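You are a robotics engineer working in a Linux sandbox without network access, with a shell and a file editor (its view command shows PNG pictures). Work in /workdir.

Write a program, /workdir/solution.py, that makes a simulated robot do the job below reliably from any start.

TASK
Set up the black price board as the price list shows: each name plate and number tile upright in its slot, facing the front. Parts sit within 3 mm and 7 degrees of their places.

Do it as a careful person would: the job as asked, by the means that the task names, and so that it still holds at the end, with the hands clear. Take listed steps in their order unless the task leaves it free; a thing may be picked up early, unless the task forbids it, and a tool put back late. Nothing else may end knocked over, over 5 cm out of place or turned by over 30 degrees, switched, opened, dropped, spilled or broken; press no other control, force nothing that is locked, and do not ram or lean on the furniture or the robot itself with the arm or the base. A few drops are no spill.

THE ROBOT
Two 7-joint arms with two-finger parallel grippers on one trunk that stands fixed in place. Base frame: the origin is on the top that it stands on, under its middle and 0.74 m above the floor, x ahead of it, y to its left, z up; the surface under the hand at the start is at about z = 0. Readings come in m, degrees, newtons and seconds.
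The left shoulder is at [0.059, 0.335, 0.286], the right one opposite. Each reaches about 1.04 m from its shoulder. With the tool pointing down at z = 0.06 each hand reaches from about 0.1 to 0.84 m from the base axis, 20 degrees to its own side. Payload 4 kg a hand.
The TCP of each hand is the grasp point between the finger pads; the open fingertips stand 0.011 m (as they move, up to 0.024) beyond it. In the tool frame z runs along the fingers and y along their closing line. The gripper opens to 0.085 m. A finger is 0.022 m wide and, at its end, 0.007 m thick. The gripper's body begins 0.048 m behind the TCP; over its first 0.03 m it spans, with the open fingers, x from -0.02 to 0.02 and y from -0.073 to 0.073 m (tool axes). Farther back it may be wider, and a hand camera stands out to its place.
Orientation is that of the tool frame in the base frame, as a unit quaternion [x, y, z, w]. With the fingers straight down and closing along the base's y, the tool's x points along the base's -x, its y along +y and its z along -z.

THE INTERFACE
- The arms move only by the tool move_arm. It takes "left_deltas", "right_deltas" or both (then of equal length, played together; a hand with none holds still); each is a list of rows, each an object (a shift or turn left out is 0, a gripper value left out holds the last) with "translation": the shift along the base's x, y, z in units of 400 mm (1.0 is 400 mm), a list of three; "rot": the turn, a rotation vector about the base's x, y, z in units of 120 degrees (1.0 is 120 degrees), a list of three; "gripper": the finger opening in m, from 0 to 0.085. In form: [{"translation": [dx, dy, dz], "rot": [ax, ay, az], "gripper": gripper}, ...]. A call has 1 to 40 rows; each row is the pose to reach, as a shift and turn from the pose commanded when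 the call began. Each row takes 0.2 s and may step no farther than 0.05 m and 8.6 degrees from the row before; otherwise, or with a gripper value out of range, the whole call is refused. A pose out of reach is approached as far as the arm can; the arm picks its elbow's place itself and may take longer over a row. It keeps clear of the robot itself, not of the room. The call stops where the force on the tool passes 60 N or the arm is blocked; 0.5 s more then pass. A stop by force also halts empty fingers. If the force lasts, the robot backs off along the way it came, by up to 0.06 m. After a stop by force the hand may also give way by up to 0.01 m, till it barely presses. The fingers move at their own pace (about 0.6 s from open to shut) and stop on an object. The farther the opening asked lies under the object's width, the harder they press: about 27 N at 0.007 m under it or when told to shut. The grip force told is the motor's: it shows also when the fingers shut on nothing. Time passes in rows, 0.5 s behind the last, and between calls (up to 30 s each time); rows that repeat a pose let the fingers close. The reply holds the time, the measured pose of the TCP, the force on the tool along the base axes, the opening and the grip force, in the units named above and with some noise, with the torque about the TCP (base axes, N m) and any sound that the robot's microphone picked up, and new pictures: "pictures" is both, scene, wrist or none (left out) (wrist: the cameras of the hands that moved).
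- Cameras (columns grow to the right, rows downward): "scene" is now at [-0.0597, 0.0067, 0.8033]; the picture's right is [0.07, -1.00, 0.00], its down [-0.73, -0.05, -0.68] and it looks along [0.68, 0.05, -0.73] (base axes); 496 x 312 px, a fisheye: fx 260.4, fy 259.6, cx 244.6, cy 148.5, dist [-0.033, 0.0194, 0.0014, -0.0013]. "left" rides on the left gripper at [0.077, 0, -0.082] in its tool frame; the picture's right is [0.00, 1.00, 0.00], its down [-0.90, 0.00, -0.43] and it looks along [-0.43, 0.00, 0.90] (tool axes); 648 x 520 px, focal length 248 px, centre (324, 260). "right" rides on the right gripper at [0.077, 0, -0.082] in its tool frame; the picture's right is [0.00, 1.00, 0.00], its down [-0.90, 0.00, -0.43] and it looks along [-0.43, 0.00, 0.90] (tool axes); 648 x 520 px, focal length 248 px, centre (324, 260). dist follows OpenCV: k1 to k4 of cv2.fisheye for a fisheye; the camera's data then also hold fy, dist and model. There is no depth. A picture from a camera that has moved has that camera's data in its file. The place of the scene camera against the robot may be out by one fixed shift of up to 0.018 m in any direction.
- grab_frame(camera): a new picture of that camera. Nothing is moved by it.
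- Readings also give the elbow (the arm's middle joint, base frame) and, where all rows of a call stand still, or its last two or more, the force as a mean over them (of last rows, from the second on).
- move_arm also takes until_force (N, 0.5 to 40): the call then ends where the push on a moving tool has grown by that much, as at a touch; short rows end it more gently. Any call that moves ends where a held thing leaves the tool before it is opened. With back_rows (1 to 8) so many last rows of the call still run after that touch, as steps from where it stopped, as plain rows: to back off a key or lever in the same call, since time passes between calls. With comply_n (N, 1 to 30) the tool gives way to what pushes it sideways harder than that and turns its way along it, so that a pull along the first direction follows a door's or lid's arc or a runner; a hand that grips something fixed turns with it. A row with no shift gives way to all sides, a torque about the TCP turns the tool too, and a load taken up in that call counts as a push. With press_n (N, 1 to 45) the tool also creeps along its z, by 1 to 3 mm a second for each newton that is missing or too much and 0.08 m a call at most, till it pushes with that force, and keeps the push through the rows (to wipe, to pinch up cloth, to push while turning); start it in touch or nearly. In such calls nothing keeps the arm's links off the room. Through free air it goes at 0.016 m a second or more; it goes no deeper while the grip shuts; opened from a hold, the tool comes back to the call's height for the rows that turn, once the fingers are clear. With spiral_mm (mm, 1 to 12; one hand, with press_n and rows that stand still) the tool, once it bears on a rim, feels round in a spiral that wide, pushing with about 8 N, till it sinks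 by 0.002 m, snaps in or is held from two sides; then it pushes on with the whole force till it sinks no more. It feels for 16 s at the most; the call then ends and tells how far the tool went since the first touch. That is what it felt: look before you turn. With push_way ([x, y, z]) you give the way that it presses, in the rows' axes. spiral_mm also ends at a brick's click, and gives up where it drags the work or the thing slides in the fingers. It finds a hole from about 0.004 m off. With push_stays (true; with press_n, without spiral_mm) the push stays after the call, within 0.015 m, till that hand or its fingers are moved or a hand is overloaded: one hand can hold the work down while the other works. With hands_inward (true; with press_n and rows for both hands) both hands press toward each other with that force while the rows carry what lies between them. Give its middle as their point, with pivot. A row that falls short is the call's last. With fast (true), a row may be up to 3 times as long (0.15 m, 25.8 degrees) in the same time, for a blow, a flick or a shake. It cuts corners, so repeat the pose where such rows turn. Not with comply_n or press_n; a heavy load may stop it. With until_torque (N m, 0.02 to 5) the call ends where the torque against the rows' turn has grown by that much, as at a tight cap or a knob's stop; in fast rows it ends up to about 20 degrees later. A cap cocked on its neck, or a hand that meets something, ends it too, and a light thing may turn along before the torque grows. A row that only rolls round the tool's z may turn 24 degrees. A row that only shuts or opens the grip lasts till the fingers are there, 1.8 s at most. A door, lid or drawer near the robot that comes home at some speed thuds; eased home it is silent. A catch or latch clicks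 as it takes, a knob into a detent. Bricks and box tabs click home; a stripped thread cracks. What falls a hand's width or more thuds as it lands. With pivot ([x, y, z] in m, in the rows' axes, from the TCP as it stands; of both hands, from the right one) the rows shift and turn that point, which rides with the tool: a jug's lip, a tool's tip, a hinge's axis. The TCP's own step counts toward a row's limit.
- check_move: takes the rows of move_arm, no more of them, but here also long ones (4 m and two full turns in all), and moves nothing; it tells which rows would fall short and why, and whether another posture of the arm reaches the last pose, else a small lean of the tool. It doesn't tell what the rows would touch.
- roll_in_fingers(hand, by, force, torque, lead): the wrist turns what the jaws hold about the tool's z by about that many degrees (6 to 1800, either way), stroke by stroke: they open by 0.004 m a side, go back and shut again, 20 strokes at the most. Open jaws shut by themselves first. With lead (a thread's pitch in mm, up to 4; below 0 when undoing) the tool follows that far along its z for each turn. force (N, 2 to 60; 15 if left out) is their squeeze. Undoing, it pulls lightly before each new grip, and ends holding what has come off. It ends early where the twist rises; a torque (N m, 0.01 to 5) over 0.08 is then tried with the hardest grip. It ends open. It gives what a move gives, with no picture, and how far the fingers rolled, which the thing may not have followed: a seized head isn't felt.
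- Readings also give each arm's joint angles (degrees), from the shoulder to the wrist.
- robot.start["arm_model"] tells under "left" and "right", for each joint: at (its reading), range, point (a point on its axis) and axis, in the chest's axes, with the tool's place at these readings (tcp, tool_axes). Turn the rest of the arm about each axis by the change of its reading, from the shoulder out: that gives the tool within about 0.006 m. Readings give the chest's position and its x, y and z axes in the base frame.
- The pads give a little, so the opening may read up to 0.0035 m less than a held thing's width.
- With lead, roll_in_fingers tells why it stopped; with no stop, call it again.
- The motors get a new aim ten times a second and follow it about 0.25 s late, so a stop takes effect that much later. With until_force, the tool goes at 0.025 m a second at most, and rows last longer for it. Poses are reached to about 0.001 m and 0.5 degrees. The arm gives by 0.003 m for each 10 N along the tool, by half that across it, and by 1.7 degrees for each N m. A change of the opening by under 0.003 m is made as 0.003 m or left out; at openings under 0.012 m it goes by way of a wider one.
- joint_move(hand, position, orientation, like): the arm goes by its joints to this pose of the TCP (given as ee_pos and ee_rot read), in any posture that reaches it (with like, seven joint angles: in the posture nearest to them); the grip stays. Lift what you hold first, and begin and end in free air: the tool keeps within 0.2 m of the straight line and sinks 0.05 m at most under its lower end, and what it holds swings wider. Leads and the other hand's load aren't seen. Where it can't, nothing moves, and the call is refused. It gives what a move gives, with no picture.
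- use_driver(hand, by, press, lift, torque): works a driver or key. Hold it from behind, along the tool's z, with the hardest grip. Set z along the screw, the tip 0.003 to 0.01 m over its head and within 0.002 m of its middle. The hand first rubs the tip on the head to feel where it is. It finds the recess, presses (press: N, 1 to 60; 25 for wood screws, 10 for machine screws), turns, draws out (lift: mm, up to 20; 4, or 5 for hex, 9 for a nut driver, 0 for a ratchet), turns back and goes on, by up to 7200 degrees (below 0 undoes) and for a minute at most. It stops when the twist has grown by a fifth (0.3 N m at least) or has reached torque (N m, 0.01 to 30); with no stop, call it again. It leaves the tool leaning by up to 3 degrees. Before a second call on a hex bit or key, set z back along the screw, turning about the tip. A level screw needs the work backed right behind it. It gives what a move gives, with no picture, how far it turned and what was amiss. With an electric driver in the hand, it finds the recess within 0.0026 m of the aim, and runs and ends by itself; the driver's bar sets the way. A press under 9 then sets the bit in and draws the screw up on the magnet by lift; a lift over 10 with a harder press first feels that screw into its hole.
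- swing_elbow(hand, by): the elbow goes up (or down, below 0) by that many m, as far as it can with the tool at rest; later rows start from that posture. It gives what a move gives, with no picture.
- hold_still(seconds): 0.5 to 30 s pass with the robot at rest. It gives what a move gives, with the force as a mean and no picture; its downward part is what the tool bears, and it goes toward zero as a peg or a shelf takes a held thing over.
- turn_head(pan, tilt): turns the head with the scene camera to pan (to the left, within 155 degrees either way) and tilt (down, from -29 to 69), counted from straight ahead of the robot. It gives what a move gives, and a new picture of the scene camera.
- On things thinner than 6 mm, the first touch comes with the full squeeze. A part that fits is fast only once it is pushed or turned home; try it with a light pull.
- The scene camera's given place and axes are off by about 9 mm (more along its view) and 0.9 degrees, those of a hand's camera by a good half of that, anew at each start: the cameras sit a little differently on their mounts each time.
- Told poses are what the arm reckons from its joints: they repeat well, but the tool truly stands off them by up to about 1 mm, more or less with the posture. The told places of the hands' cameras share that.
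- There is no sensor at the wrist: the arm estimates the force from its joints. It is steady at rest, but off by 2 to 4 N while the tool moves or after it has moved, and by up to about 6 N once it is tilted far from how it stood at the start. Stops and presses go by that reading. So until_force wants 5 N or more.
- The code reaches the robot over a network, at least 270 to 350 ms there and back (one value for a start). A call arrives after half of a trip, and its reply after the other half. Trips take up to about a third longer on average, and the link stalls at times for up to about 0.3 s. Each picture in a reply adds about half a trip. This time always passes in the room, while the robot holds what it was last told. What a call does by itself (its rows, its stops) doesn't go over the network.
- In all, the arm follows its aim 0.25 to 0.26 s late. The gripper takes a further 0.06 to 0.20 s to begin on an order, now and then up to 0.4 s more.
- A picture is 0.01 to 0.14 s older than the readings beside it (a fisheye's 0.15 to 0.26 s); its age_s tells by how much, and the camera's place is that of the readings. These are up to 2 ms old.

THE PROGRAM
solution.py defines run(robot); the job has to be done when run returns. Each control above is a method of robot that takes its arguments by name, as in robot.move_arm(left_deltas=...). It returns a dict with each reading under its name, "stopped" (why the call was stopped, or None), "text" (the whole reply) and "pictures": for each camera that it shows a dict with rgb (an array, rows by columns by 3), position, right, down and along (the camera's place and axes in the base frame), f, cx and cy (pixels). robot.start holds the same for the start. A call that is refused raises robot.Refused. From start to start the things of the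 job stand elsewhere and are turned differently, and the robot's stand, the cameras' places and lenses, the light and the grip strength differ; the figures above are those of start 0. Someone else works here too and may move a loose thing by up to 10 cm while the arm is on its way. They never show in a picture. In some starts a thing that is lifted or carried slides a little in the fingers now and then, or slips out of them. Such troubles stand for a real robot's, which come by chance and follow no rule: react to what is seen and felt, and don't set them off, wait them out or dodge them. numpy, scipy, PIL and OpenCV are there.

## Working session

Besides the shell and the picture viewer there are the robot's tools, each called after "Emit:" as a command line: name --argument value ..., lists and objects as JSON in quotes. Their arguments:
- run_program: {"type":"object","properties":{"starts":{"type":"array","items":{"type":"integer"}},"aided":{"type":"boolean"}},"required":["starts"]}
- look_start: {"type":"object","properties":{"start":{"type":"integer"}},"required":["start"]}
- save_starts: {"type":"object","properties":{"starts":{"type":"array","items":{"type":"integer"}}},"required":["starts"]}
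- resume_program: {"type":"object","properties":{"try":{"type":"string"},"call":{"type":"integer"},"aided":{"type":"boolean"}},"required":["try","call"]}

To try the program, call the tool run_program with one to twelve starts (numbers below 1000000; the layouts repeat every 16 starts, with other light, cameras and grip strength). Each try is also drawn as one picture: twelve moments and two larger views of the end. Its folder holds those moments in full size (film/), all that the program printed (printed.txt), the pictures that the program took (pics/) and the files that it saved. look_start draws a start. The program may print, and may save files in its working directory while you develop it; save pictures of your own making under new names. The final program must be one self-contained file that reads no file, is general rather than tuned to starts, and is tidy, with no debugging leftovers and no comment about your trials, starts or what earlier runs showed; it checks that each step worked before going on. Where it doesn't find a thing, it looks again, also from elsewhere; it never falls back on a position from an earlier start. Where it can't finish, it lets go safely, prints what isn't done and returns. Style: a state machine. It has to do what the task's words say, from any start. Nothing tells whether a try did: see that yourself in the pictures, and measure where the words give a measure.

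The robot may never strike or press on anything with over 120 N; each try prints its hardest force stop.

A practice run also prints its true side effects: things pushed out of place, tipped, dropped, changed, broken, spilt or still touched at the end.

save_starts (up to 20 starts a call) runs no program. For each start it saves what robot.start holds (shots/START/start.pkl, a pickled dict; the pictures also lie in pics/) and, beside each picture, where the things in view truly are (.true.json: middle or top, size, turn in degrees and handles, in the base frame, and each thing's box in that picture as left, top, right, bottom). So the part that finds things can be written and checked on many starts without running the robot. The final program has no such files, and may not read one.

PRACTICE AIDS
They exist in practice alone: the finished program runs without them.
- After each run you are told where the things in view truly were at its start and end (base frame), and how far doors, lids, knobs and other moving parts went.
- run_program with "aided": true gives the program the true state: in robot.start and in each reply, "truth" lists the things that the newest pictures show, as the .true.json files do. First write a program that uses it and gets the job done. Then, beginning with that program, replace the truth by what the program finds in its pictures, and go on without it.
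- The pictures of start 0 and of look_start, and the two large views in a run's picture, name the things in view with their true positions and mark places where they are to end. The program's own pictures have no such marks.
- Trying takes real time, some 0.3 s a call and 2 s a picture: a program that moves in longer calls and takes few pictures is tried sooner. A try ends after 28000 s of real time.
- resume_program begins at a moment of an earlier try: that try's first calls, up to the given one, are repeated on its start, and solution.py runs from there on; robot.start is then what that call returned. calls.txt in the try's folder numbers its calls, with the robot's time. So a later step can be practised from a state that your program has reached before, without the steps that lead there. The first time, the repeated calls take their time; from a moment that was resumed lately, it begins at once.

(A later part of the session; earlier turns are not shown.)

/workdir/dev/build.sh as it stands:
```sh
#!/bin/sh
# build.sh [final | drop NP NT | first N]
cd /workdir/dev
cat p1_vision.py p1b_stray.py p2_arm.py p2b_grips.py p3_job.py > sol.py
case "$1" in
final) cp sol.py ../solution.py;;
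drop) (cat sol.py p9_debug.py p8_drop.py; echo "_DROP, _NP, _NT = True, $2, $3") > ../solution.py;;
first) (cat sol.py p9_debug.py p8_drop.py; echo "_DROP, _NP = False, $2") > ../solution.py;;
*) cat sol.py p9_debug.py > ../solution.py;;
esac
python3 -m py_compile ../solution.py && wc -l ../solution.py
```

Emit:
run_program --starts '[97,100,105,109,96,101,103,104,106,107,108,110]'

```text
start 97: the program ran to its end; ended at 934 s after 372 calls; force stops 0; side effects: none; picture: runs/027_start97/film.png
truly, at the start (base frame, m): price board middle [0.27, -0.068, 0.062], turned -80.0 degrees; number zero tile middle [0.211, 0.389, 0.04], turned -95.0 degrees; number two tile middle [0.198, 0.227, 0.04], turned -95.0 degrees; number three tile middle [0.269, 0.384, 0.07], turned -95.0 degrees; number four tile middle [0.265, 0.33, 0.07], turned -95.0 degrees; number five tile middle [0.26, 0.276, 0.07], turned -95.0 degrees; number five tile middle [0.255, 0.222, 0.07], turned -95.0 degrees; number seven tile middle [0.322, 0.325, 0.1], turned -95.0 degrees; number eight tile middle [0.318, 0.271, 0.1], turned -95.0 degrees; number nine tile middle [0.313, 0.217, 0.1], turned -95.0 degrees; feta name plate middle [0.377, -0.366, 0.092], turned -97.0 degrees; gouda name plate middle [0.429, -0.372, 0.118], turned -97.0 degrees; brie name plate middle [0.274, -0.353, 0.04], turned -97.0 degrees; number six tile middle [0.327, 0.379, 0.1], turned -95.0 degrees; number rack middle [0.262, 0.303, 0.042], turned -95.0 degrees; price list middle [0.56, 0.021, 0.133], turned -92.0 degrees
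truly, at the end (base frame, m): price board middle [0.27, -0.068, 0.062], turned -80.0 degrees; number zero tile middle [0.234, -0.2, 0.04], turned -80.0 degrees; number two tile middle [0.283, -0.145, 0.07], turned -81.0 degrees; number three tile middle [0.226, -0.154, 0.04], turned -80.0 degrees; number four tile middle [0.34, -0.135, 0.1], turned -80.0 degrees; number five tile middle [0.291, -0.19, 0.07], turned -80.0 degrees; number five tile middle [0.216, -0.095, 0.04], turned -80.0 degrees; number seven tile middle [0.33, -0.075, 0.1], turned -80.0 degrees; number eight tile middle [0.273, -0.086, 0.07], turned -80.0 degrees; number nine tile middle [0.348, -0.18, 0.1], turned -80.0 degrees; feta name plate middle [0.196, 0.019, 0.04], turned -80.0 degrees; gouda name plate middle [0.253, 0.028, 0.07], turned -80.0 degrees; brie name plate middle [0.31, 0.038, 0.1], turned -80.0 degrees; number six tile middle [0.327, 0.379, 0.1], turned -95.0 degrees; cheddar bar middle [0.359, 0.825, 0.038], turned -90.0 degrees; swiss name plate middle [0.326, -0.36, 0.066], turned -97.0 degrees
CARRY: the part has slipped out of the fingers
The board is set up as the list shows.

start 100: the program ran to its end; ended at 743 s after 322 calls; force stops 0; side effects: none; picture: runs/027_start100/film.png
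truly, at the start (base frame, m): price board middle [0.319, 0.131, 0.062], turned -85.0 degrees; number zero tile middle [0.268, 0.602, 0.04], turned -126.0 degrees; number three tile middle [0.315, 0.568, 0.07], turned -126.0 degrees; number four tile middle [0.283, 0.524, 0.07], turned -126.0 degrees; number five tile middle [0.252, 0.481, 0.07], turned -126.0 degrees; number five tile middle [0.22, 0.437, 0.07], turned -126.0 degrees; number seven tile middle [0.33, 0.49, 0.1], turned -126.0 degrees; number eight tile middle [0.299, 0.447, 0.1], turned -126.0 degrees; number nine tile middle [0.267, 0.403, 0.1], turned -126.0 degrees; feta name plate middle [0.248, -0.164, 0.092], turned -90.0 degrees; gouda name plate middle [0.3, -0.164, 0.118], turned -90.0 degrees; brie name plate middle [0.144, -0.164, 0.04], turned -90.0 degrees; number six tile middle [0.362, 0.534, 0.1], turned -126.0 degrees; number rack middle [0.268, 0.502, 0.042], turned -126.0 degrees; price list middle [0.589, 0.115, 0.133], turned -92.0 degrees; number one tile middle [0.236, 0.558, 0.04], turned -126.0 degrees
truly, at the end (base frame, m): price board middle [0.319, 0.131, 0.062], turned -85.0 degrees; number zero tile middle [0.272, 0.002, 0.04], turned -85.0 degrees; number two tile middle [0.327, 0.054, 0.07], turned -85.0 degrees; number three tile middle [0.269, 0.048, 0.04], turned -85.0 degrees; number four tile middle [0.384, 0.059, 0.1], turned -85.0 degrees; number five tile middle [0.33, 0.008, 0.07], turned -85.0 degrees; number five tile middle [0.263, 0.108, 0.04], turned -85.0 degrees; number seven tile middle [0.378, 0.118, 0.1], turned -85.0 degrees; number eight tile middle [0.321, 0.113, 0.07], turned -85.0 degrees; number nine tile middle [0.388, 0.013, 0.1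], turned -85.0 degrees; feta name plate middle [0.253, 0.224, 0.04], turned -85.0 degrees; gouda name plate middle [0.311, 0.229, 0.07], turned -85.0 degrees; brie name plate middle [0.369, 0.234, 0.1], turned -85.0 degrees; number six tile middle [0.362, 0.534, 0.1], turned -126.0 degrees; number one tile middle [0.236, 0.558, 0.04], turned -126.0 degrees; number one tile middle [0.205, 0.514, 0.04], turned -126.0 degrees
The board is set up as the list shows.

start 105: the program ran to its end; ended at 655 s after 283 calls; force stops 0; side effects: none; picture: runs/027_start105/film.png
truly, at the start (base frame, m): price board middle [0.279, -0.108, 0.062], turned -80.0 degrees; number zero tile middle [0.302, 0.335, 0.04], turned -115.0 degrees; number two tile middle [0.234, 0.187, 0.04], turned -115.0 degrees; number three tile middle [0.354, 0.31, 0.07], turned -115.0 degrees; number four tile middle [0.332, 0.261, 0.07], turned -115.0 degrees; number five tile middle [0.309, 0.212, 0.07], turned -115.0 degrees; number five tile middle [0.287, 0.163, 0.07], turned -115.0 degrees; number seven tile middle [0.385, 0.237, 0.1], turned -115.0 degrees; number eight tile middle [0.362, 0.188, 0.1], turned -115.0 degrees; number nine tile middle [0.34, 0.139, 0.1], turned -115.0 degrees; feta name plate middle [0.37, -0.446, 0.092], turned -102.0 degrees; gouda name plate middle [0.421, -0.457, 0.118], turned -102.0 degrees; brie name plate middle [0.268, -0.424, 0.04], turned -102.0 degrees; number six tile middle [0.407, 0.286, 0.1], turned -115.0 degrees; number rack middle [0.321, 0.237, 0.042], turned -115.0 degrees; price list middle [0.56, -0.056, 0.133], turned -89.0 degrees
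truly, at the end (base frame, m): price board middle [0.279, -0.108, 0.062], turned -80.0 degrees; number zero tile middle [0.244, -0.24, 0.04], turned -79.0 degrees; number two tile middle [0.293, -0.185, 0.07], turned -80.0 degrees; number three tile middle [0.236, -0.196, 0.04], turned -79.0 degrees; number four tile middle [0.35, -0.175, 0.1], turned -79.0 degrees; number five tile middle [0.225, -0.137, 0.04], turned -79.0 degrees; number five tile middle [0.301, -0.23, 0.07], turned -79.0 degrees; number seven tile middle [0.34, -0.116, 0.1], turned -80.0 degrees; number eight tile middle [0.283, -0.126, 0.07], turned -79.0 degrees; number nine tile middle [0.358, -0.219, 0.1], turned -79.0 degrees; feta name plate middle [0.205, -0.023, 0.04], turned -80.0 degrees; gouda name plate middle [0.262, -0.012, 0.07], turned -80.0 degrees; brie name plate middle [0.318, -0.001, 0.1], turned -80.0 degrees; edam bar middle [0.293, 0.775, 0.038], turned -90.0 degrees; swiss name plate middle [0.319, -0.435, 0.066], turned -102.0 degrees; cheddar bar middle [0.359, 0.775, 0.038], turned -90.0 degrees
The board is set up as the list shows.

start 109: the program ran to its end; ended at 622 s after 270 calls; force stops 0; side effects: none; picture: runs/027_start109/film.png
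truly, at the start (base frame, m): price board middle [0.317, -0.109, 0.062], turned -82.0 degrees; number zero tile middle [0.339, 0.318, 0.04], turned -94.0 degrees; number two tile middle [0.329, 0.156, 0.04], turned -94.0 degrees; number three tile middle [0.397, 0.314, 0.07], turned -94.0 degrees; number four tile middle [0.394, 0.26, 0.07], turned -94.0 degrees; number five tile middle [0.39, 0.206, 0.07], turned -94.0 degrees; number five tile middle [0.387, 0.153, 0.07], turned -94.0 degrees; number seven tile middle [0.452, 0.257, 0.1], turned -94.0 degrees; number eight tile middle [0.448, 0.203, 0.1], turned -94.0 degrees; number nine tile middle [0.445, 0.149, 0.1], turned -94.0 degrees; feta name plate middle [0.389, -0.423, 0.092], turned -94.0 degrees; gouda name plate middle [0.441, -0.426, 0.118], turned -94.0 degrees; brie name plate middle [0.285, -0.415, 0.04], turned -94.0 degrees; number six tile middle [0.455, 0.311, 0.1], turned -94.0 degrees; number rack middle [0.392, 0.233, 0.042], turned -94.0 degrees; number one tile middle [0.332, 0.21, 0.04], turned -94.0 degrees
truly, at the end (base frame, m): price board middle [0.317, -0.109, 0.062], turned -82.0 degrees; number zero tile middle [0.278, -0.24, 0.04], turned -81.0 degrees; number two tile middle [0.329, -0.186, 0.07], turned -82.0 degrees; number three tile middle [0.271, -0.195, 0.04], turned -82.0 degrees; number four tile middle [0.386, -0.178, 0.1], turned -81.0 degrees; number five tile middle [0.263, -0.135, 0.04], turned -82.0 degrees; number five tile middle [0.335, -0.231, 0.07], turned -82.0 degrees; number seven tile middle [0.377, -0.118, 0.1], turned -82.0 degrees; number eight tile middle [0.32, -0.127, 0.07], turned -82.0 degrees; number nine tile middle [0.393, -0.223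, 0.1], turned -82.0 degrees; feta name plate middle [0.246, -0.021, 0.04], turned -82.0 degrees; gouda name plate middle [0.303, -0.012, 0.07], turned -82.0 degrees; brie name plate middle [0.36, -0.004, 0.1], turned -82.0 degrees; edam bar middle [0.293, 0.775, 0.038], turned -90.0 degrees; cheddar bar middle [0.359, 0.775, 0.038], turned -90.0 degrees; swiss name plate middle [0.337, -0.419, 0.066], turned -94.0 degrees
The board is set up as the list shows.

start 96: the program ran to its end; ended at 658 s after 285 calls; force stops 0; side effects: none; picture: runs/027_start96/film.png
truly, at the start (base frame, m): price board middle [0.347, -0.071, 0.062], turned -93.0 degrees; number zero tile middle [0.179, 0.314, 0.04], turned -58.0 degrees; number two tile middle [0.265, 0.177, 0.04], turned -58.0 degrees; number three tile middle [0.228, 0.345, 0.07], turned -58.0 degrees; number four tile middle [0.257, 0.299, 0.07], turned -58.0 degrees; number five tile middle [0.285, 0.253, 0.07], turned -58.0 degrees; number five tile middle [0.314, 0.207, 0.07], turned -58.0 degrees; number seven tile middle [0.306, 0.33, 0.1], turned -58.0 degrees; number eight tile middle [0.334, 0.284, 0.1], turned -58.0 degrees; number nine tile middle [0.363, 0.238, 0.1], turned -58.0 degrees; feta name plate middle [0.421, -0.387, 0.092], turned -90.0 degrees; gouda name plate middle [0.473, -0.387, 0.118], turned -90.0 degrees; brie name plate middle [0.317, -0.386, 0.04], turned -90.0 degrees; price list middle [0.597, -0.049, 0.133], turned -91.0 degrees; swiss name plate middle [0.369, -0.387, 0.066], turned -90.0 degrees; plate rack middle [0.395, -0.387, 0.051], turned -90.0 degrees
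truly, at the end (base frame, m): price board middle [0.347, -0.071, 0.062], turned -93.0 degrees; number zero tile middle [0.282, -0.191, 0.04], turned -93.0 degrees; number two tile middle [0.343, -0.148, 0.07], turned -93.0 degrees; number three tile middle [0.285, -0.146, 0.04], turned -93.0 degrees; number four tile middle [0.4, -0.151, 0.1], turned -93.0 degrees; number five tile middle [0.34, -0.194, 0.07], turned -93.0 degrees; number five tile middle [0.288, -0.086, 0.04], turned -93.0 degrees; number seven tile middle [0.404, -0.092, 0.1], turned -93.0 degrees; number eight tile middle [0.346, -0.088, 0.07], turned -93.0 degrees; number nine tile middle [0.398, -0.197, 0.1], turned -93.0 degrees; feta name plate middle [0.294, 0.031, 0.04], turned -93.0 degrees; gouda name plate middle [0.352, 0.027, 0.07], turned -93.0 degrees; brie name plate middle [0.41, 0.024, 0.1], turned -93.0 degrees; number six tile middle [0.277, 0.375, 0.1], turned -58.0 degrees; swiss name plate middle [0.369, -0.387, 0.066], turned -90.0 degrees
The board is set up as the list shows.

start 101: the program ran to its end; ended at 701 s after 299 calls; force stops 0; side effects: none; picture: runs/027_start101/film.png
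truly, at the start (base frame, m): price board middle [0.263, 0.122, 0.062], turned -91.0 degrees; number zero tile middle [0.354, 0.562, 0.04], turned -92.0 degrees; number two tile middle [0.349, 0.4, 0.04], turned -92.0 degrees; number three tile middle [0.412, 0.56, 0.07], turned -92.0 degrees; number four tile middle [0.41, 0.506, 0.07], turned -92.0 degrees; number five tile middle [0.409, 0.452, 0.07], turned -92.0 degrees; number five tile middle [0.407, 0.398, 0.07], turned -92.0 degrees; number seven tile middle [0.468, 0.504, 0.1], turned -92.0 degrees; number eight tile middle [0.467, 0.45, 0.1], turned -92.0 degrees; number nine tile middle [0.465, 0.397, 0.1], turned -92.0 degrees; feta name plate middle [0.236, -0.153, 0.092], turned -87.0 degrees; gouda name plate middle [0.288, -0.151, 0.118], turned -87.0 degrees; brie name plate middle [0.132, -0.159, 0.04], turned -87.0 degrees; price list middle [0.502, 0.053, 0.133], turned -82.0 degrees; number one tile middle [0.352, 0.508, 0.04], turned -92.0 degrees; plate rack middle [0.21, -0.155, 0.051], turned -87.0 degrees
truly, at the end (base frame, m): price board middle [0.263, 0.122, 0.062], turned -91.0 degrees; number zero tile middle [0.203, 0.0, 0.04], turned -91.0 degrees; number two tile middle [0.262, 0.044, 0.07], turned -91.0 degrees; number three tile middle [0.204, 0.046, 0.04], turned -92.0 degrees; number four tile middle [0.32, 0.044, 0.1], turned -91.0 degrees; number five tile middle [0.205, 0.105, 0.04], turned -91.0 degrees; number five tile middle [0.261, -0.001, 0.07], turned -91.0 degrees; number seven tile middle [0.321, 0.104, 0.1], turned -91.0 degrees; number eight tile middle [0.263, 0.104, 0.07], turned -91.0 degrees; number nine tile middle [0.319, -0.002, 0.1], turned -91.0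 degrees; feta name plate middle [0.207, 0.222, 0.04], turned -91.0 degrees; gouda name plate middle [0.265, 0.22, 0.07], turned -91.0 degrees; brie name plate middle [0.323, 0.219, 0.1], turned -91.0 degrees; fondue pot middle [0.143, -0.788, 0.041], turned -180.0 degrees; number one tile middle [0.352, 0.508, 0.04], turned -92.0 degrees; number six tile middle [0.47, 0.558, 0.1], turned -92.0 degrees
The board is set up as the list shows.

start 103: the program ran to its end; ended at 773 s after 291 calls; force stops 0; side effects: none; picture: runs/027_start103/film.png
truly, at the start (base frame, m): price board middle [0.309, 0.042, 0.062], turned -89.0 degrees; number zero tile middle [0.233, 0.449, 0.04], turned -84.0 degrees; number two tile middle [0.25, 0.288, 0.04], turned -84.0 degrees; number three tile middle [0.291, 0.455, 0.07], turned -84.0 degrees; number four tile middle [0.296, 0.401, 0.07], turned -84.0 degrees; number five tile middle [0.302, 0.348, 0.07], turned -84.0 degrees; number five tile middle [0.308, 0.294, 0.07], turned -84.0 degrees; number seven tile middle [0.354, 0.407, 0.1], turned -84.0 degrees; number eight tile middle [0.36, 0.354, 0.1], turned -84.0 degrees; number nine tile middle [0.365, 0.3, 0.1], turned -84.0 degrees; feta name plate middle [0.275, -0.268, 0.092], turned -57.0 degrees; gouda name plate middle [0.318, -0.239, 0.118], turned -57.0 degrees; brie name plate middle [0.188, -0.324, 0.04], turned -57.0 degrees; number six tile middle [0.348, 0.461, 0.1], turned -84.0 degrees; price list middle [0.535, 0.148, 0.133], turned -84.0 degrees; number rack middle [0.299, 0.375, 0.042], turned -84.0 degrees
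truly, at the end (base frame, m): price board middle [0.309, 0.042, 0.062], turned -89.0 degrees; number zero tile middle [0.253, -0.083, 0.04], turned -89.0 degrees; number two tile middle [0.311, -0.036, 0.07], turned -89.0 degrees; number three tile middle [0.252, -0.037, 0.04], turned -88.0 degrees; number four tile middle [0.368, -0.034, 0.1], turned -89.0 degrees; number five tile middle [0.251, 0.022, 0.04], turned -89.0 degrees; number five tile middle [0.312, -0.082, 0.07], turned -89.0 degrees; number seven tile middle [0.367, 0.025, 0.1], turned -88.0 degrees; number eight tile middle [0.309, 0.024, 0.07], turned -88.0 degrees; number nine tile middle [0.369, -0.08, 0.1], turned -88.0 degrees; feta name plate middle [0.248, 0.138, 0.04], turned -89.0 degrees; gouda name plate middle [0.306, 0.14, 0.07], turned -89.0 degrees; brie name plate middle [0.364, 0.142, 0.1], turned -89.0 degrees; number six tile middle [0.348, 0.461, 0.1], turned -84.0 degrees; number one tile middle [0.239, 0.395, 0.04], turned -84.0 degrees; fondue pot middle [0.143, -0.888, 0.041], turned -180.0 degrees
The board is set up as the list shows.

start 104: the program ran to its end; ended at 830 s after 382 calls; force stops 0; side effects: none; picture: runs/027_start104/film.png
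truly, at the start (base frame, m): price board middle [0.288, -0.21, 0.062], turned -99.0 degrees; number zero tile middle [0.17, 0.229, 0.04], turned -96.0 degrees; number two tile middle [0.154, 0.067, 0.04], turned -96.0 degrees; number three tile middle [0.227, 0.223, 0.07], turned -96.0 degrees; number four tile middle [0.222, 0.169, 0.07], turned -96.0 degrees; number five tile middle [0.217, 0.115, 0.07], turned -96.0 degrees; number five tile middle [0.212, 0.062, 0.07], turned -96.0 degrees; number seven tile middle [0.28, 0.164, 0.1], turned -96.0 degrees; number eight tile middle [0.275, 0.11, 0.1], turned -96.0 degrees; number nine tile middle [0.27, 0.056, 0.1], turned -96.0 degrees; feta name plate middle [0.206, -0.522, 0.092], turned -64.0 degrees; gouda name plate middle [0.253, -0.5, 0.118], turned -64.0 degrees; brie name plate middle [0.113, -0.567, 0.04], turned -64.0 degrees; price list middle [0.542, -0.218, 0.133], turned -93.0 degrees; plate rack middle [0.183, -0.534, 0.051], turned -64.0 degrees; number six tile middle [0.285, 0.217, 0.1], turned -96.0 degrees
truly, at the end (base frame, m): price board middle [0.288, -0.21, 0.062], turned -99.0 degrees; number zero tile middle [0.213, -0.324, 0.04], turned -99.0 degrees; number two tile middle [0.277, -0.287, 0.07], turned -99.0 degrees; number three tile middle [0.219, -0.278, 0.04], turned -99.0 degrees; number four tile middle [0.334, -0.295, 0.1], turned -98.0 degrees; number five tile middle [0.27, -0.332, 0.07], turned -99.0 degrees; number five tile middle [0.228, -0.219, 0.04], turned -99.0 degrees; number seven tile middle [0.343, -0.237, 0.1], turned -98.0 degrees; number eight tile middle [0.286, -0.227, 0.07], turned -99.0 degrees; number nine tile middle [0.328, -0.341, 0.1],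 turned -98.0 degrees; feta name plate middle [0.245, -0.104, 0.04], turned -98.0 degrees; gouda name plate middle [0.303, -0.113, 0.07], turned -98.0 degrees; brie name plate middle [0.36, -0.122, 0.1], turned -99.0 degrees; swiss name plate middle [0.159, -0.545, 0.066], turned -64.0 degrees; edam bar middle [0.243, 0.675, 0.038], turned -90.0 degrees; cheddar bar middle [0.309, 0.675, 0.038], turned -90.0 degrees
The board is set up as the list shows.

start 106: the program ran to its end; ended at 848 s after 382 calls; force stops 0; side effects: none; picture: runs/027_start106/film.png
truly, at the start (base frame, m): price board middle [0.3, -0.165, 0.062], turned -94.0 degrees; number zero tile middle [0.138, 0.24, 0.04], turned -83.0 degrees; number two tile middle [0.159, 0.08, 0.04], turned -83.0 degrees; number three tile middle [0.196, 0.248, 0.07], turned -83.0 degrees; number four tile middle [0.203, 0.194, 0.07], turned -83.0 degrees; number five tile middle [0.209, 0.141, 0.07], turned -83.0 degrees; number five tile middle [0.216, 0.087, 0.07], turned -83.0 degrees; number seven tile middle [0.26, 0.201, 0.1], turned -83.0 degrees; number eight tile middle [0.267, 0.148, 0.1], turned -83.0 degrees; number nine tile middle [0.274, 0.094, 0.1], turned -83.0 degrees; feta name plate middle [0.278, -0.444, 0.092], turned -91.0 degrees; gouda name plate middle [0.33, -0.445, 0.118], turned -91.0 degrees; brie name plate middle [0.174, -0.443, 0.04], turned -91.0 degrees; price list middle [0.575, -0.262, 0.133], turned -80.0 degrees; plate rack middle [0.252, -0.444, 0.051], turned -91.0 degrees; swiss name plate middle [0.226, -0.444, 0.066], turned -91.0 degrees
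truly, at the end (base frame, m): price board middle [0.3, -0.165, 0.062], turned -94.0 degrees; number zero tile middle [0.235, -0.285, 0.04], turned -93.0 degrees; number two tile middle [0.296, -0.243, 0.07], turned -93.0 degrees; number three tile middle [0.238, -0.239, 0.04], turned -93.0 degrees; number four tile middle [0.353, -0.247, 0.1], turned -94.0 degrees; number five tile middle [0.241, -0.179, 0.04], turned -93.0 degrees; number five tile middle [0.293, -0.289, 0.07], turned -93.0 degrees; number seven tile middle [0.357, -0.187, 0.1], turned -94.0 degrees; number eight tile middle [0.3, -0.183, 0.07], turned -94.0 degrees; number nine tile middle [0.351, -0.293, 0.1], turned -94.0 degrees; feta name plate middle [0.249, -0.064, 0.04], turned -94.0 degrees; gouda name plate middle [0.307, -0.067, 0.07], turned -94.0 degrees; brie name plate middle [0.365, -0.071, 0.1], turned -94.0 degrees; edam bar middle [0.293, 0.725, 0.038], turned -90.0 degrees; swiss name plate middle [0.226, -0.444, 0.066], turned -91.0 degrees; cheddar bar middle [0.359, 0.725, 0.038], turned -90.0 degrees
The board is set up as the list shows.

start 107: the program ran to its end; ended at 647 s after 275 calls; force stops 0; side effects: none; picture: runs/027_start107/film.png
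truly, at the start (base frame, m): price board middle [0.248, -0.133, 0.062], turned 2.0 degrees; number zero tile middle [0.274, 0.242, 0.04], turned -100.0 degrees; number two tile middle [0.246, 0.082, 0.04], turned -100.0 degrees; number three tile middle [0.331, 0.232, 0.07], turned -100.0 degrees; number four tile middle [0.321, 0.179, 0.07], turned -100.0 degrees; number five tile middle [0.312, 0.126, 0.07], turned -100.0 degrees; number five tile middle [0.303, 0.072, 0.07], turned -100.0 degrees; number seven tile middle [0.379, 0.169, 0.1], turned -100.0 degrees; number eight tile middle [0.369, 0.116, 0.1], turned -100.0 degrees; number nine tile middle [0.36, 0.062, 0.1], turned -100.0 degrees; feta name plate middle [0.384, -0.356, 0.092], turned -83.0 degrees; gouda name plate middle [0.436, -0.35, 0.118], turned -83.0 degrees; brie name plate middle [0.281, -0.369, 0.04], turned -83.0 degrees; number six tile middle [0.388, 0.222, 0.1], turned -100.0 degrees; swiss name plate middle [0.333, -0.363, 0.066], turned -83.0 degrees; number rack middle [0.317, 0.152, 0.042], turned -100.0 degrees
truly, at the end (base frame, m): price board middle [0.248, -0.133, 0.062], turned 2.0 degrees; number zero tile middle [0.374, -0.185, 0.04], turned 2.0 degrees; number two tile middle [0.326, -0.129, 0.07], turned 2.0 degrees; number three tile middle [0.328, -0.187, 0.04], turned 2.0 degrees; number four tile middle [0.323, -0.071, 0.1], turned 2.0 degrees; number five tile middle [0.269, -0.19, 0.04], turned 2.0 degrees; number five tile middle [0.371, -0.127, 0.07], turned 2.0 degrees; number seven tile middle [0.264, -0.074, 0.1], turned 2.0 degrees; number eight tile middle [0.266, -0.132, 0.07], turned 2.0 degrees; number nine tile middle [0.369, -0.069, 0.1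], turned 2.0 degrees; feta name plate middle [0.153, -0.195, 0.04], turned 3.0 degrees; gouda name plate middle [0.15, -0.137, 0.07], turned 2.0 degrees; brie name plate middle [0.148, -0.079, 0.1], turned 2.0 degrees; edam bar middle [0.293, 0.825, 0.038], turned -90.0 degrees; cheddar bar middle [0.359, 0.825, 0.038], turned -90.0 degrees; swiss name plate middle [0.333, -0.363, 0.066], turned -83.0 degrees
The board is set up as the list shows.

start 108: the program ran to its end; ended at 480 s after 249 calls; force stops 0; side effects: price digit4 is still touched; picture: runs/027_start108/film.png
truly, at the start (base frame, m): price board middle [0.221, -0.198, 0.062], turned -91.0 degrees; number zero tile middle [0.196, 0.214, 0.04], turned -100.0 degrees; number two tile middle [0.167, 0.054, 0.04], turned -100.0 degrees; number three tile middle [0.253, 0.203, 0.07], turned -100.0 degrees; number four tile middle [0.244, 0.15, 0.07], turned -100.0 degrees; number five tile middle [0.234, 0.097, 0.07], turned -100.0 degrees; number five tile middle [0.224, 0.044, 0.07], turned -100.0 degrees; number seven tile middle [0.301, 0.14, 0.1], turned -100.0 degrees; number eight tile middle [0.291, 0.087, 0.1], turned -100.0 degrees; number nine tile middle [0.281, 0.033, 0.1], turned -100.0 degrees; feta name plate middle [0.189, -0.524, 0.092], turned -70.0 degrees; gouda name plate middle [0.238, -0.507, 0.118], turned -70.0 degrees; price list middle [0.538, -0.093, 0.133], turned -94.0 degrees; calculator middle [0.558, -0.68, 0.01], turned -102.0 degrees; number six tile middle [0.31, 0.193, 0.1], turned -100.0 degrees; plate rack middle [0.165, -0.533, 0.051], turned -70.0 degrees
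truly, at the end (base frame, m): price board middle [0.221, -0.198, 0.062], turned -91.0 degrees; number zero tile middle [0.161, -0.32, 0.04], turned -91.0 degrees; number two tile middle [0.167, 0.054, 0.04], turned -100.0 degrees; number three tile middle [0.167, -0.277, 0.054], turned -91.0 degrees; number four tile middle [0.244, 0.15, 0.07], turned -100.0 degrees; number five tile middle [0.234, 0.097, 0.07], turned -100.0 degrees; number five tile middle [0.224, 0.044, 0.07], turned -100.0 degrees; number nine tile middle [0.281, 0.033, 0.1], turned -100.0 degrees; feta name plate middle [0.189, -0.524, 0.092], turned -70.0 degrees; gouda name plate middle [0.238, -0.507, 0.118], turned -70.0 degrees; brie name plate middle [0.092, -0.559, 0.04], turned -70.0 degrees; plate rack middle [0.165, -0.533, 0.051], turned -70.0 degrees; swiss name plate middle [0.14, -0.542, 0.066], turned -70.0 degrees; number one tile middle [0.177, 0.107, 0.04], turned -100.0 degrees; price list middle [0.538, -0.093, 0.133], turned -94.0 degrees; number rack middle [0.239, 0.123, 0.042], turned -100.0 degrees
INSERT: the part did not go into its slot
CARRY: the left hand did not get where it should
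SHOW: the left hand did not get where it should
SHOW: the left hand did not get where it should
SHOW: the left hand did not get where it should
SHOW: the left hand did not get where it should
SHOW: the left hand did not get where it should
SHOW: the left hand did not get where it should
SHOW: the left hand did not get where it should
SHOW: the left hand did not get where it should
SHOW: the left hand did not get where it should
GIVE_UP: the left hand did not get where it should
GIVE_UP: the left hand did not get where it should
GIVE_UP: the left hand did not get where it should
INSPECT: the left hand did not get where it should
INSPECT: the left hand did not get where it should
INSPECT: the left hand did not get where it should
FINISH: the left hand did not get where it should
FINISH: the left hand did not get where it should
FINISH: the left hand did not get where it should
Not done: name plate of step 1 from below, digit 1 of step 1 from below, digit 2 of step 1 from below, digit 3 of step 1 from below, name plate of step 2 from below, digit 1 of step 2 from below, digit 2 of step 2 from below, digit 3 of step 2 from below, name plate of step 3 from below, digit 1 of step 3 from below, digit 2 of step 3 from below, digit 3 of step 3 from below

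start 110: the program ran to its end; ended at 226 s after 59 calls; force stops 0; side effects: none; picture: runs/027_start110/film.png
truly, at the start (base frame, m): price board middle [0.36, -0.06, 0.062], turned -89.0 degrees; number zero tile middle [0.201, 0.333, 0.04], turned -72.0 degrees; number two tile middle [0.252, 0.179, 0.04], turned -72.0 degrees; number three tile middle [0.256, 0.351, 0.07], turned -72.0 degrees; number four tile middle [0.273, 0.3, 0.07], turned -72.0 degrees; number five tile middle [0.29, 0.248, 0.07], turned -72.0 degrees; number five tile middle [0.307, 0.197, 0.07], turned -72.0 degrees; number seven tile middle [0.328, 0.318, 0.1], turned -72.0 degrees; number eight tile middle [0.345, 0.266, 0.1], turned -72.0 degrees; number nine tile middle [0.362, 0.215, 0.1], turned -72.0 degrees; feta name plate middle [0.369, -0.392, 0.092], turned -102.0 degrees; gouda name plate middle [0.42, -0.402, 0.118], turned -102.0 degrees; brie name plate middle [0.268, -0.371, 0.04], turned -102.0 degrees; number six tile middle [0.312, 0.369, 0.1], turned -72.0 degrees; number rack middle [0.282, 0.274, 0.042], turned -72.0 degrees; price list middle [0.584, 0.003, 0.133], turned -89.0 degrees
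truly, at the end (base frame, m): price board middle [0.36, -0.06, 0.062], turned -89.0 degrees; number zero tile middle [0.201, 0.333, 0.04], turned -72.0 degrees; number two tile middle [0.252, 0.179, 0.04], turned -72.0 degrees; number three tile middle [0.256, 0.351, 0.07], turned -72.0 degrees; number four tile middle [0.273, 0.3, 0.07], turned -72.0 degrees; number five tile middle [0.29, 0.248, 0.07], turned -72.0 degrees; number five tile middle [0.307, 0.197, 0.07], turned -72.0 degrees; number seven tile middle [0.328, 0.318, 0.1], turned -72.0 degrees; number eight tile middle [0.345, 0.266, 0.1], turned -72.0 degrees; number nine tile middle [0.362, 0.215, 0.1], turned -72.0 degrees; feta name plate middle [0.369, -0.392, 0.092], turned -102.0 degrees; gouda name plate middle [0.42, -0.402, 0.118], turned -102.0 degrees; brie name plate middle [0.268, -0.371, 0.04], turned -102.0 degrees; number six tile middle [0.312, 0.369, 0.1], turned -72.0 degrees; cheddar bar middle [0.359, 0.825, 0.038], turned -90.0 degrees; swiss name plate middle [0.318, -0.381, 0.066], turned -102.0 degrees
CALIBRATE: the left camera has seen too little of the board
CALIBRATE: the left camera has seen too little of the board
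CALIBRATE: the left camera has seen too little of the board
Not done: name plate of step 1 from below, digit 1 of step 1 from below, digit 2 of step 1 from below, digit 3 of step 1 from below, name plate of step 2 from below, digit 1 of step 2 from below, digit 2 of step 2 from below, digit 3 of step 2 from below, name plate of step 3 from below, digit 1 of step 3 from below, digit 2 of step 3 from below, digit 3 of step 3 from below
```

View /workdir/runs/027_start108/film.png

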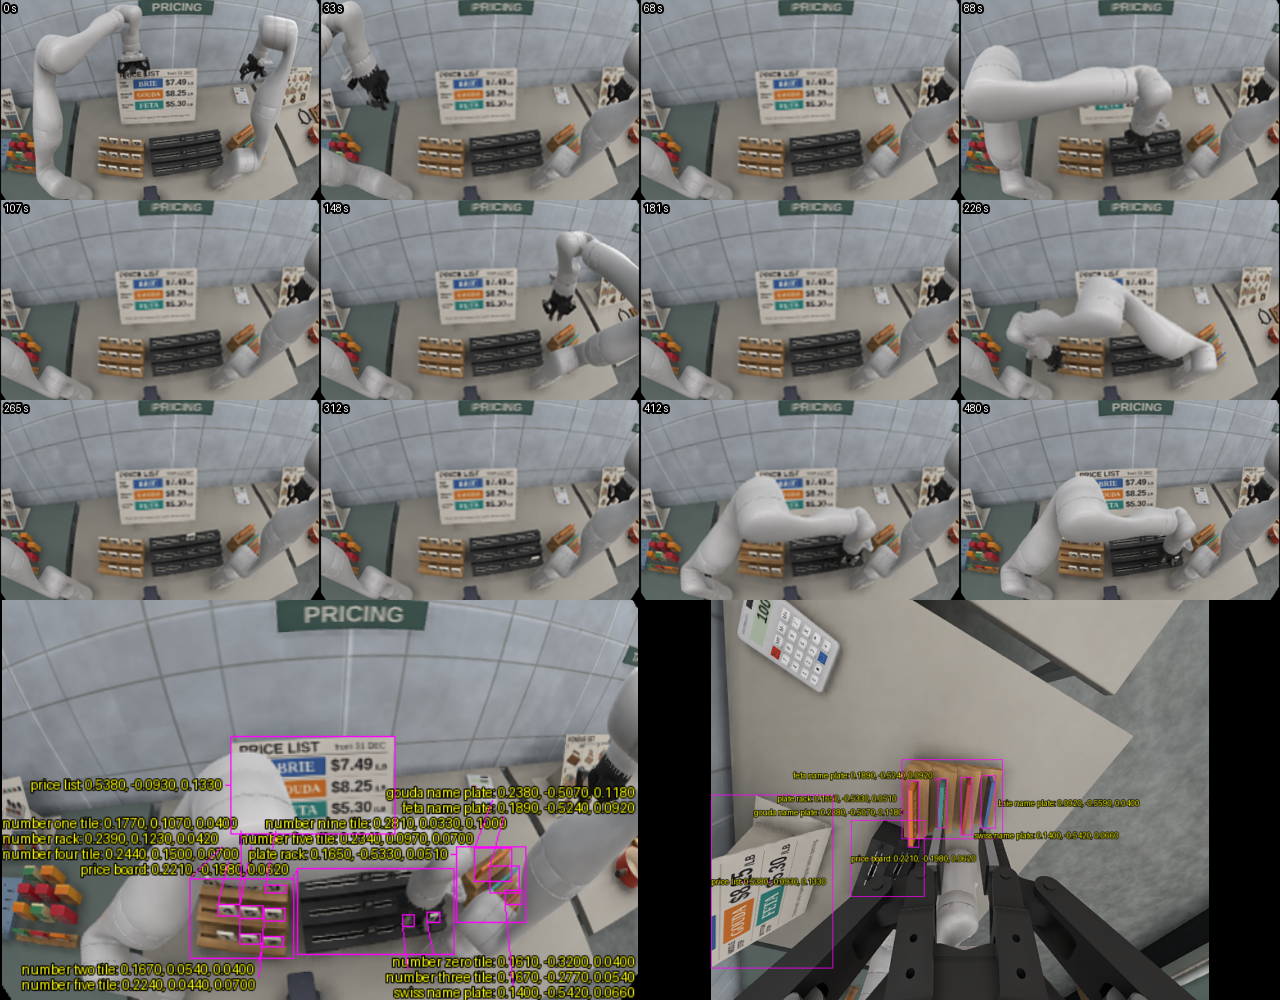

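```bash
cd /workdir/dev; cp sol.py sol_027.py; ./build.sh; cat mont.py; ls ../runs/027_start110/pics/*.png | wc -l; ls ../runs/027_start108/pics/*.png | tail -3; tail -60 ../runs/027_start108/calls.txt | paste - - - -
```

```text
1924 ../solution.py
import sys,cv2,numpy as np
def mont(files,out,cols=3,scale=1.0):
    ims=[cv2.imread(f) if isinstance(f,str) else f for f in files]
    H=max(i.shape[0] for i in ims); W=max(i.shape[1] for i in ims)
    ims=[cv2.copyMakeBorder(i,0,H-i.shape[0],0,W-i.shape[1],cv2.BORDER_CONSTANT) for i in ims]
    while len(ims)%cols: ims.append(ims[0]*0)
    m=np.vstack([np.hstack(ims[i:i+cols]) for i in range(0,len(ims),cols)])
    if scale!=1: m=cv2.resize(m,None,fx=scale,fy=scale,interpolation=cv2.INTER_AREA if scale<1 else cv2.INTER_CUBIC)
    cv2.imwrite(out,m)
if __name__=='__main__':
    mont(sys.argv[3:],'/workdir/dev/m.png',int(sys.argv[1]),float(sys.argv[2]))
22
../runs/027_start108/pics/248_left.png
../runs/027_start108/pics/256_left.png
../runs/027_start108/pics/259_left.png
190 317.5 s check_move	191 317.9 s check_move	192 318.3 s check_move	193 318.7 s check_move
194 319.1 s check_move	195 319.4 s check_move	196 319.8 s check_move	197 320.2 s check_move
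198 320.6 s check_move	199 321.0 s check_move	200 321.3 s check_move	201 321.7 s check_move
202 322.1 s check_move	203 322.6 s check_move	204 322.9 s check_move	205 323.4 s check_move
206 323.8 s check_move	207 324.1 s check_move	208 324.5 s check_move	209 324.9 s check_move
210 325.3 s check_move	211 325.7 s check_move	212 326.1 s check_move	213 330.1 s joint_move
214 333.8 s joint_move	215 334.2 s grab_frame	216 337.8 s move_arm	217 338.2 s grab_frame
218 340.5 s move_arm	219 342.8 s move_arm	220 344.4 s move_arm	221 346.5 s move_arm
222 350.1 s joint_move	223 353.1 s joint_move	224 353.4 s grab_frame	225 354.8 s move_arm
226 361.1 s move_arm	227 361.5 s grab_frame	228 363.5 s move_arm	229 364.8 s move_arm
230 382.9 s move_arm	231 383.9 s move_arm	232 385.6 s move_arm	233 387.3 s move_arm
234 389.1 s move_arm	235 390.8 s move_arm	236 392.5 s move_arm	237 394.3 s move_arm
238 396.0 s move_arm	239 397.7 s move_arm	240 399.5 s move_arm	241 412.1 s move_arm
242 424.7 s move_arm	243 437.4 s move_arm	244 438.5 s move_arm	245 439.7 s move_arm
246 440.8 s move_arm	247 453.8 s move_arm	248 466.9 s move_arm	249 479.9 s move_arm
```

Emit:
run_program --starts '[108,110]' --aided true

```text
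start 108: the program ran to its end; ended at 520 s after 372 calls; force stops 0; side effects: none; picture: runs/028_start108/film.png
truly, at the start (base frame, m): price board middle [0.221, -0.198, 0.062], turned -91.0 degrees; number zero tile middle [0.196, 0.214, 0.04], turned -100.0 degrees; number two tile middle [0.167, 0.054, 0.04], turned -100.0 degrees; number three tile middle [0.253, 0.203, 0.07], turned -100.0 degrees; number four tile middle [0.244, 0.15, 0.07], turned -100.0 degrees; number five tile middle [0.234, 0.097, 0.07], turned -100.0 degrees; number five tile middle [0.224, 0.044, 0.07], turned -100.0 degrees; number seven tile middle [0.301, 0.14, 0.1], turned -100.0 degrees; number eight tile middle [0.291, 0.087, 0.1], turned -100.0 degrees; number nine tile middle [0.281, 0.033, 0.1], turned -100.0 degrees; feta name plate middle [0.189, -0.524, 0.092], turned -70.0 degrees; gouda name plate middle [0.238, -0.507, 0.118], turned -70.0 degrees; price list middle [0.538, -0.093, 0.133], turned -94.0 degrees; calculator middle [0.558, -0.68, 0.01], turned -102.0 degrees; number six tile middle [0.31, 0.193, 0.1], turned -100.0 degrees; plate rack middle [0.165, -0.533, 0.051], turned -70.0 degrees
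truly, at the end (base frame, m): price board middle [0.221, -0.198, 0.062], turned -91.0 degrees; number zero tile middle [0.161, -0.32, 0.04], turned -91.0 degrees; number two tile middle [0.167, 0.054, 0.04], turned -100.0 degrees; number three tile middle [0.162, -0.274, 0.04], turned -91.0 degrees; number four tile middle [0.244, 0.15, 0.07], turned -100.0 degrees; number five tile middle [0.234, 0.097, 0.07], turned -100.0 degrees; number five tile middle [0.224, 0.044, 0.07], turned -100.0 degrees; number seven tile middle [0.301, 0.14, 0.1], turned -100.0 degrees; number eight tile middle [0.291, 0.087, 0.1], turned -100.0 degrees; number nine tile middle [0.281, 0.033, 0.1], turned -100.0 degrees; feta name plate middle [0.189, -0.524, 0.092], turned -70.0 degrees; gouda name plate middle [0.238, -0.507, 0.118], turned -70.0 degrees; brie name plate middle [0.092, -0.559, 0.04], turned -70.0 degrees; plate rack middle [0.165, -0.533, 0.051], turned -70.0 degrees; swiss name plate middle [0.14, -0.542, 0.066], turned -70.0 degrees; number one tile middle [0.177, 0.107, 0.04], turned -100.0 degrees
ould
APPROACH: the left hand did not get where it should
APPROACH: the left hand did not get where it should
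APPROACH: the left hand did not get where it should
APPROACH: the left hand did not get where it should
APPROACH: the left hand did not get where it should
APPROACH: the left hand did not get where it should
APPROACH: the left hand did not get where it should
APPROACH: the left hand did not get where it should
APPROACH: the left hand did not get where it should
APPROACH: the left hand did not get where it should
APPROACH: the left hand did not get where it should
APPROACH: the left hand did not get where it should
APPROACH: the left hand did not get where it should
APPROACH: the left hand did not get where it should
APPROACH: the left hand did not get where it should
APPROACH: the left hand did not get where it should
APPROACH: the left hand did not get where it should
APPROACH: the left hand did not get where it should
APPROACH: the left hand did not get where it should
APPROACH: the left hand did not get where it should
APPROACH: the left hand did not get where it should
APPROACH: the left hand did not get where it should
CHOOSE: the left hand did not get where it should
CHOOSE: the left hand did not get where it should
APPROACH: the left hand did not get where it should
APPROACH: the left hand did not get where it should
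APPROACH: the left hand did not get where it should
APPROACH: the left hand did not get where it should
APPROACH: the left hand did not get where it should
APPROACH: the left hand did not get where it should
APPROACH: the left hand did not get where it should
APPROACH: the left hand did not get where it should
APPROACH: the left hand did not get where it should
CHOOSE: the left hand did not get where it should
APPROACH: the left hand did not get where it should
INSPECT: the left hand did not get where it should
INSPECT: the left hand did not get where it should
INSPECT: the left hand did not get where it should
FINISH: the left hand did not get where it should
FINISH: the left hand did not get where it should
FINISH: the left hand did not get where it should
Not done: name plate of step 1 from below, digit 1 of step 1 from below, digit 2 of step 1 from below, digit 3 of step 1 from below, name plate of step 2 from below, digit 1 of step 2 from below, digit 2 of step 2 from below, digit 3 of step 2 from below, name plate of step 3 from below, digit 1 of step 3 from below, digit 2 of step 3 from below, digit 3 of step 3 from below

start 110: the program ran to its end; ended at 225 s after 59 calls; force stops 0; side effects: none; picture: runs/028_start110/film.png
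truly, at the start (base frame, m): price board middle [0.36, -0.06, 0.062], turned -89.0 degrees; number zero tile middle [0.201, 0.333, 0.04], turned -72.0 degrees; number two tile middle [0.252, 0.179, 0.04], turned -72.0 degrees; number three tile middle [0.256, 0.351, 0.07], turned -72.0 degrees; number four tile middle [0.273, 0.3, 0.07], turned -72.0 degrees; number five tile middle [0.29, 0.248, 0.07], turned -72.0 degrees; number five tile middle [0.307, 0.197, 0.07], turned -72.0 degrees; number seven tile middle [0.328, 0.318, 0.1], turned -72.0 degrees; number eight tile middle [0.345, 0.266, 0.1], turned -72.0 degrees; number nine tile middle [0.362, 0.215, 0.1], turned -72.0 degrees; feta name plate middle [0.369, -0.392, 0.092], turned -102.0 degrees; gouda name plate middle [0.42, -0.402, 0.118], turned -102.0 degrees; brie name plate middle [0.268, -0.371, 0.04], turned -102.0 degrees; number six tile middle [0.312, 0.369, 0.1], turned -72.0 degrees; number rack middle [0.282, 0.274, 0.042], turned -72.0 degrees; price list middle [0.584, 0.003, 0.133], turned -89.0 degrees
truly, at the end (base frame, m): price board middle [0.36, -0.06, 0.062], turned -89.0 degrees; number zero tile middle [0.201, 0.333, 0.04], turned -72.0 degrees; number two tile middle [0.252, 0.179, 0.04], turned -72.0 degrees; number three tile middle [0.256, 0.351, 0.07], turned -72.0 degrees; number four tile middle [0.273, 0.3, 0.07], turned -72.0 degrees; number five tile middle [0.29, 0.248, 0.07], turned -72.0 degrees; number five tile middle [0.307, 0.197, 0.07], turned -72.0 degrees; number seven tile middle [0.328, 0.318, 0.1], turned -72.0 degrees; number eight tile middle [0.345, 0.266, 0.1], turned -72.0 degrees; number nine tile middle [0.362, 0.215, 0.1], turned -72.0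 degrees; feta name plate middle [0.369, -0.392, 0.092], turned -102.0 degrees; gouda name plate middle [0.42, -0.402, 0.118], turned -102.0 degrees; brie name plate middle [0.268, -0.371, 0.04], turned -102.0 degrees; number six tile middle [0.312, 0.369, 0.1], turned -72.0 degrees; cheddar bar middle [0.359, 0.825, 0.038], turned -90.0 degrees; swiss name plate middle [0.318, -0.381, 0.066], turned -102.0 degrees
CALIBRATE: the left camera has seen too little of the board
CALIBRATE: the left camera has seen too little of the board
CALIBRATE: the left camera has seen too little of the board
Not done: name plate of step 1 from below, digit 1 of step 1 from below, digit 2 of step 1 from below, digit 3 of step 1 from below, name plate of step 2 from below, digit 1 of step 2 from below, digit 2 of step 2 from below, digit 3 of step 2 from below, name plate of step 3 from below, digit 1 of step 3 from below, digit 2 of step 3 from below, digit 3 of step 3 from below
```

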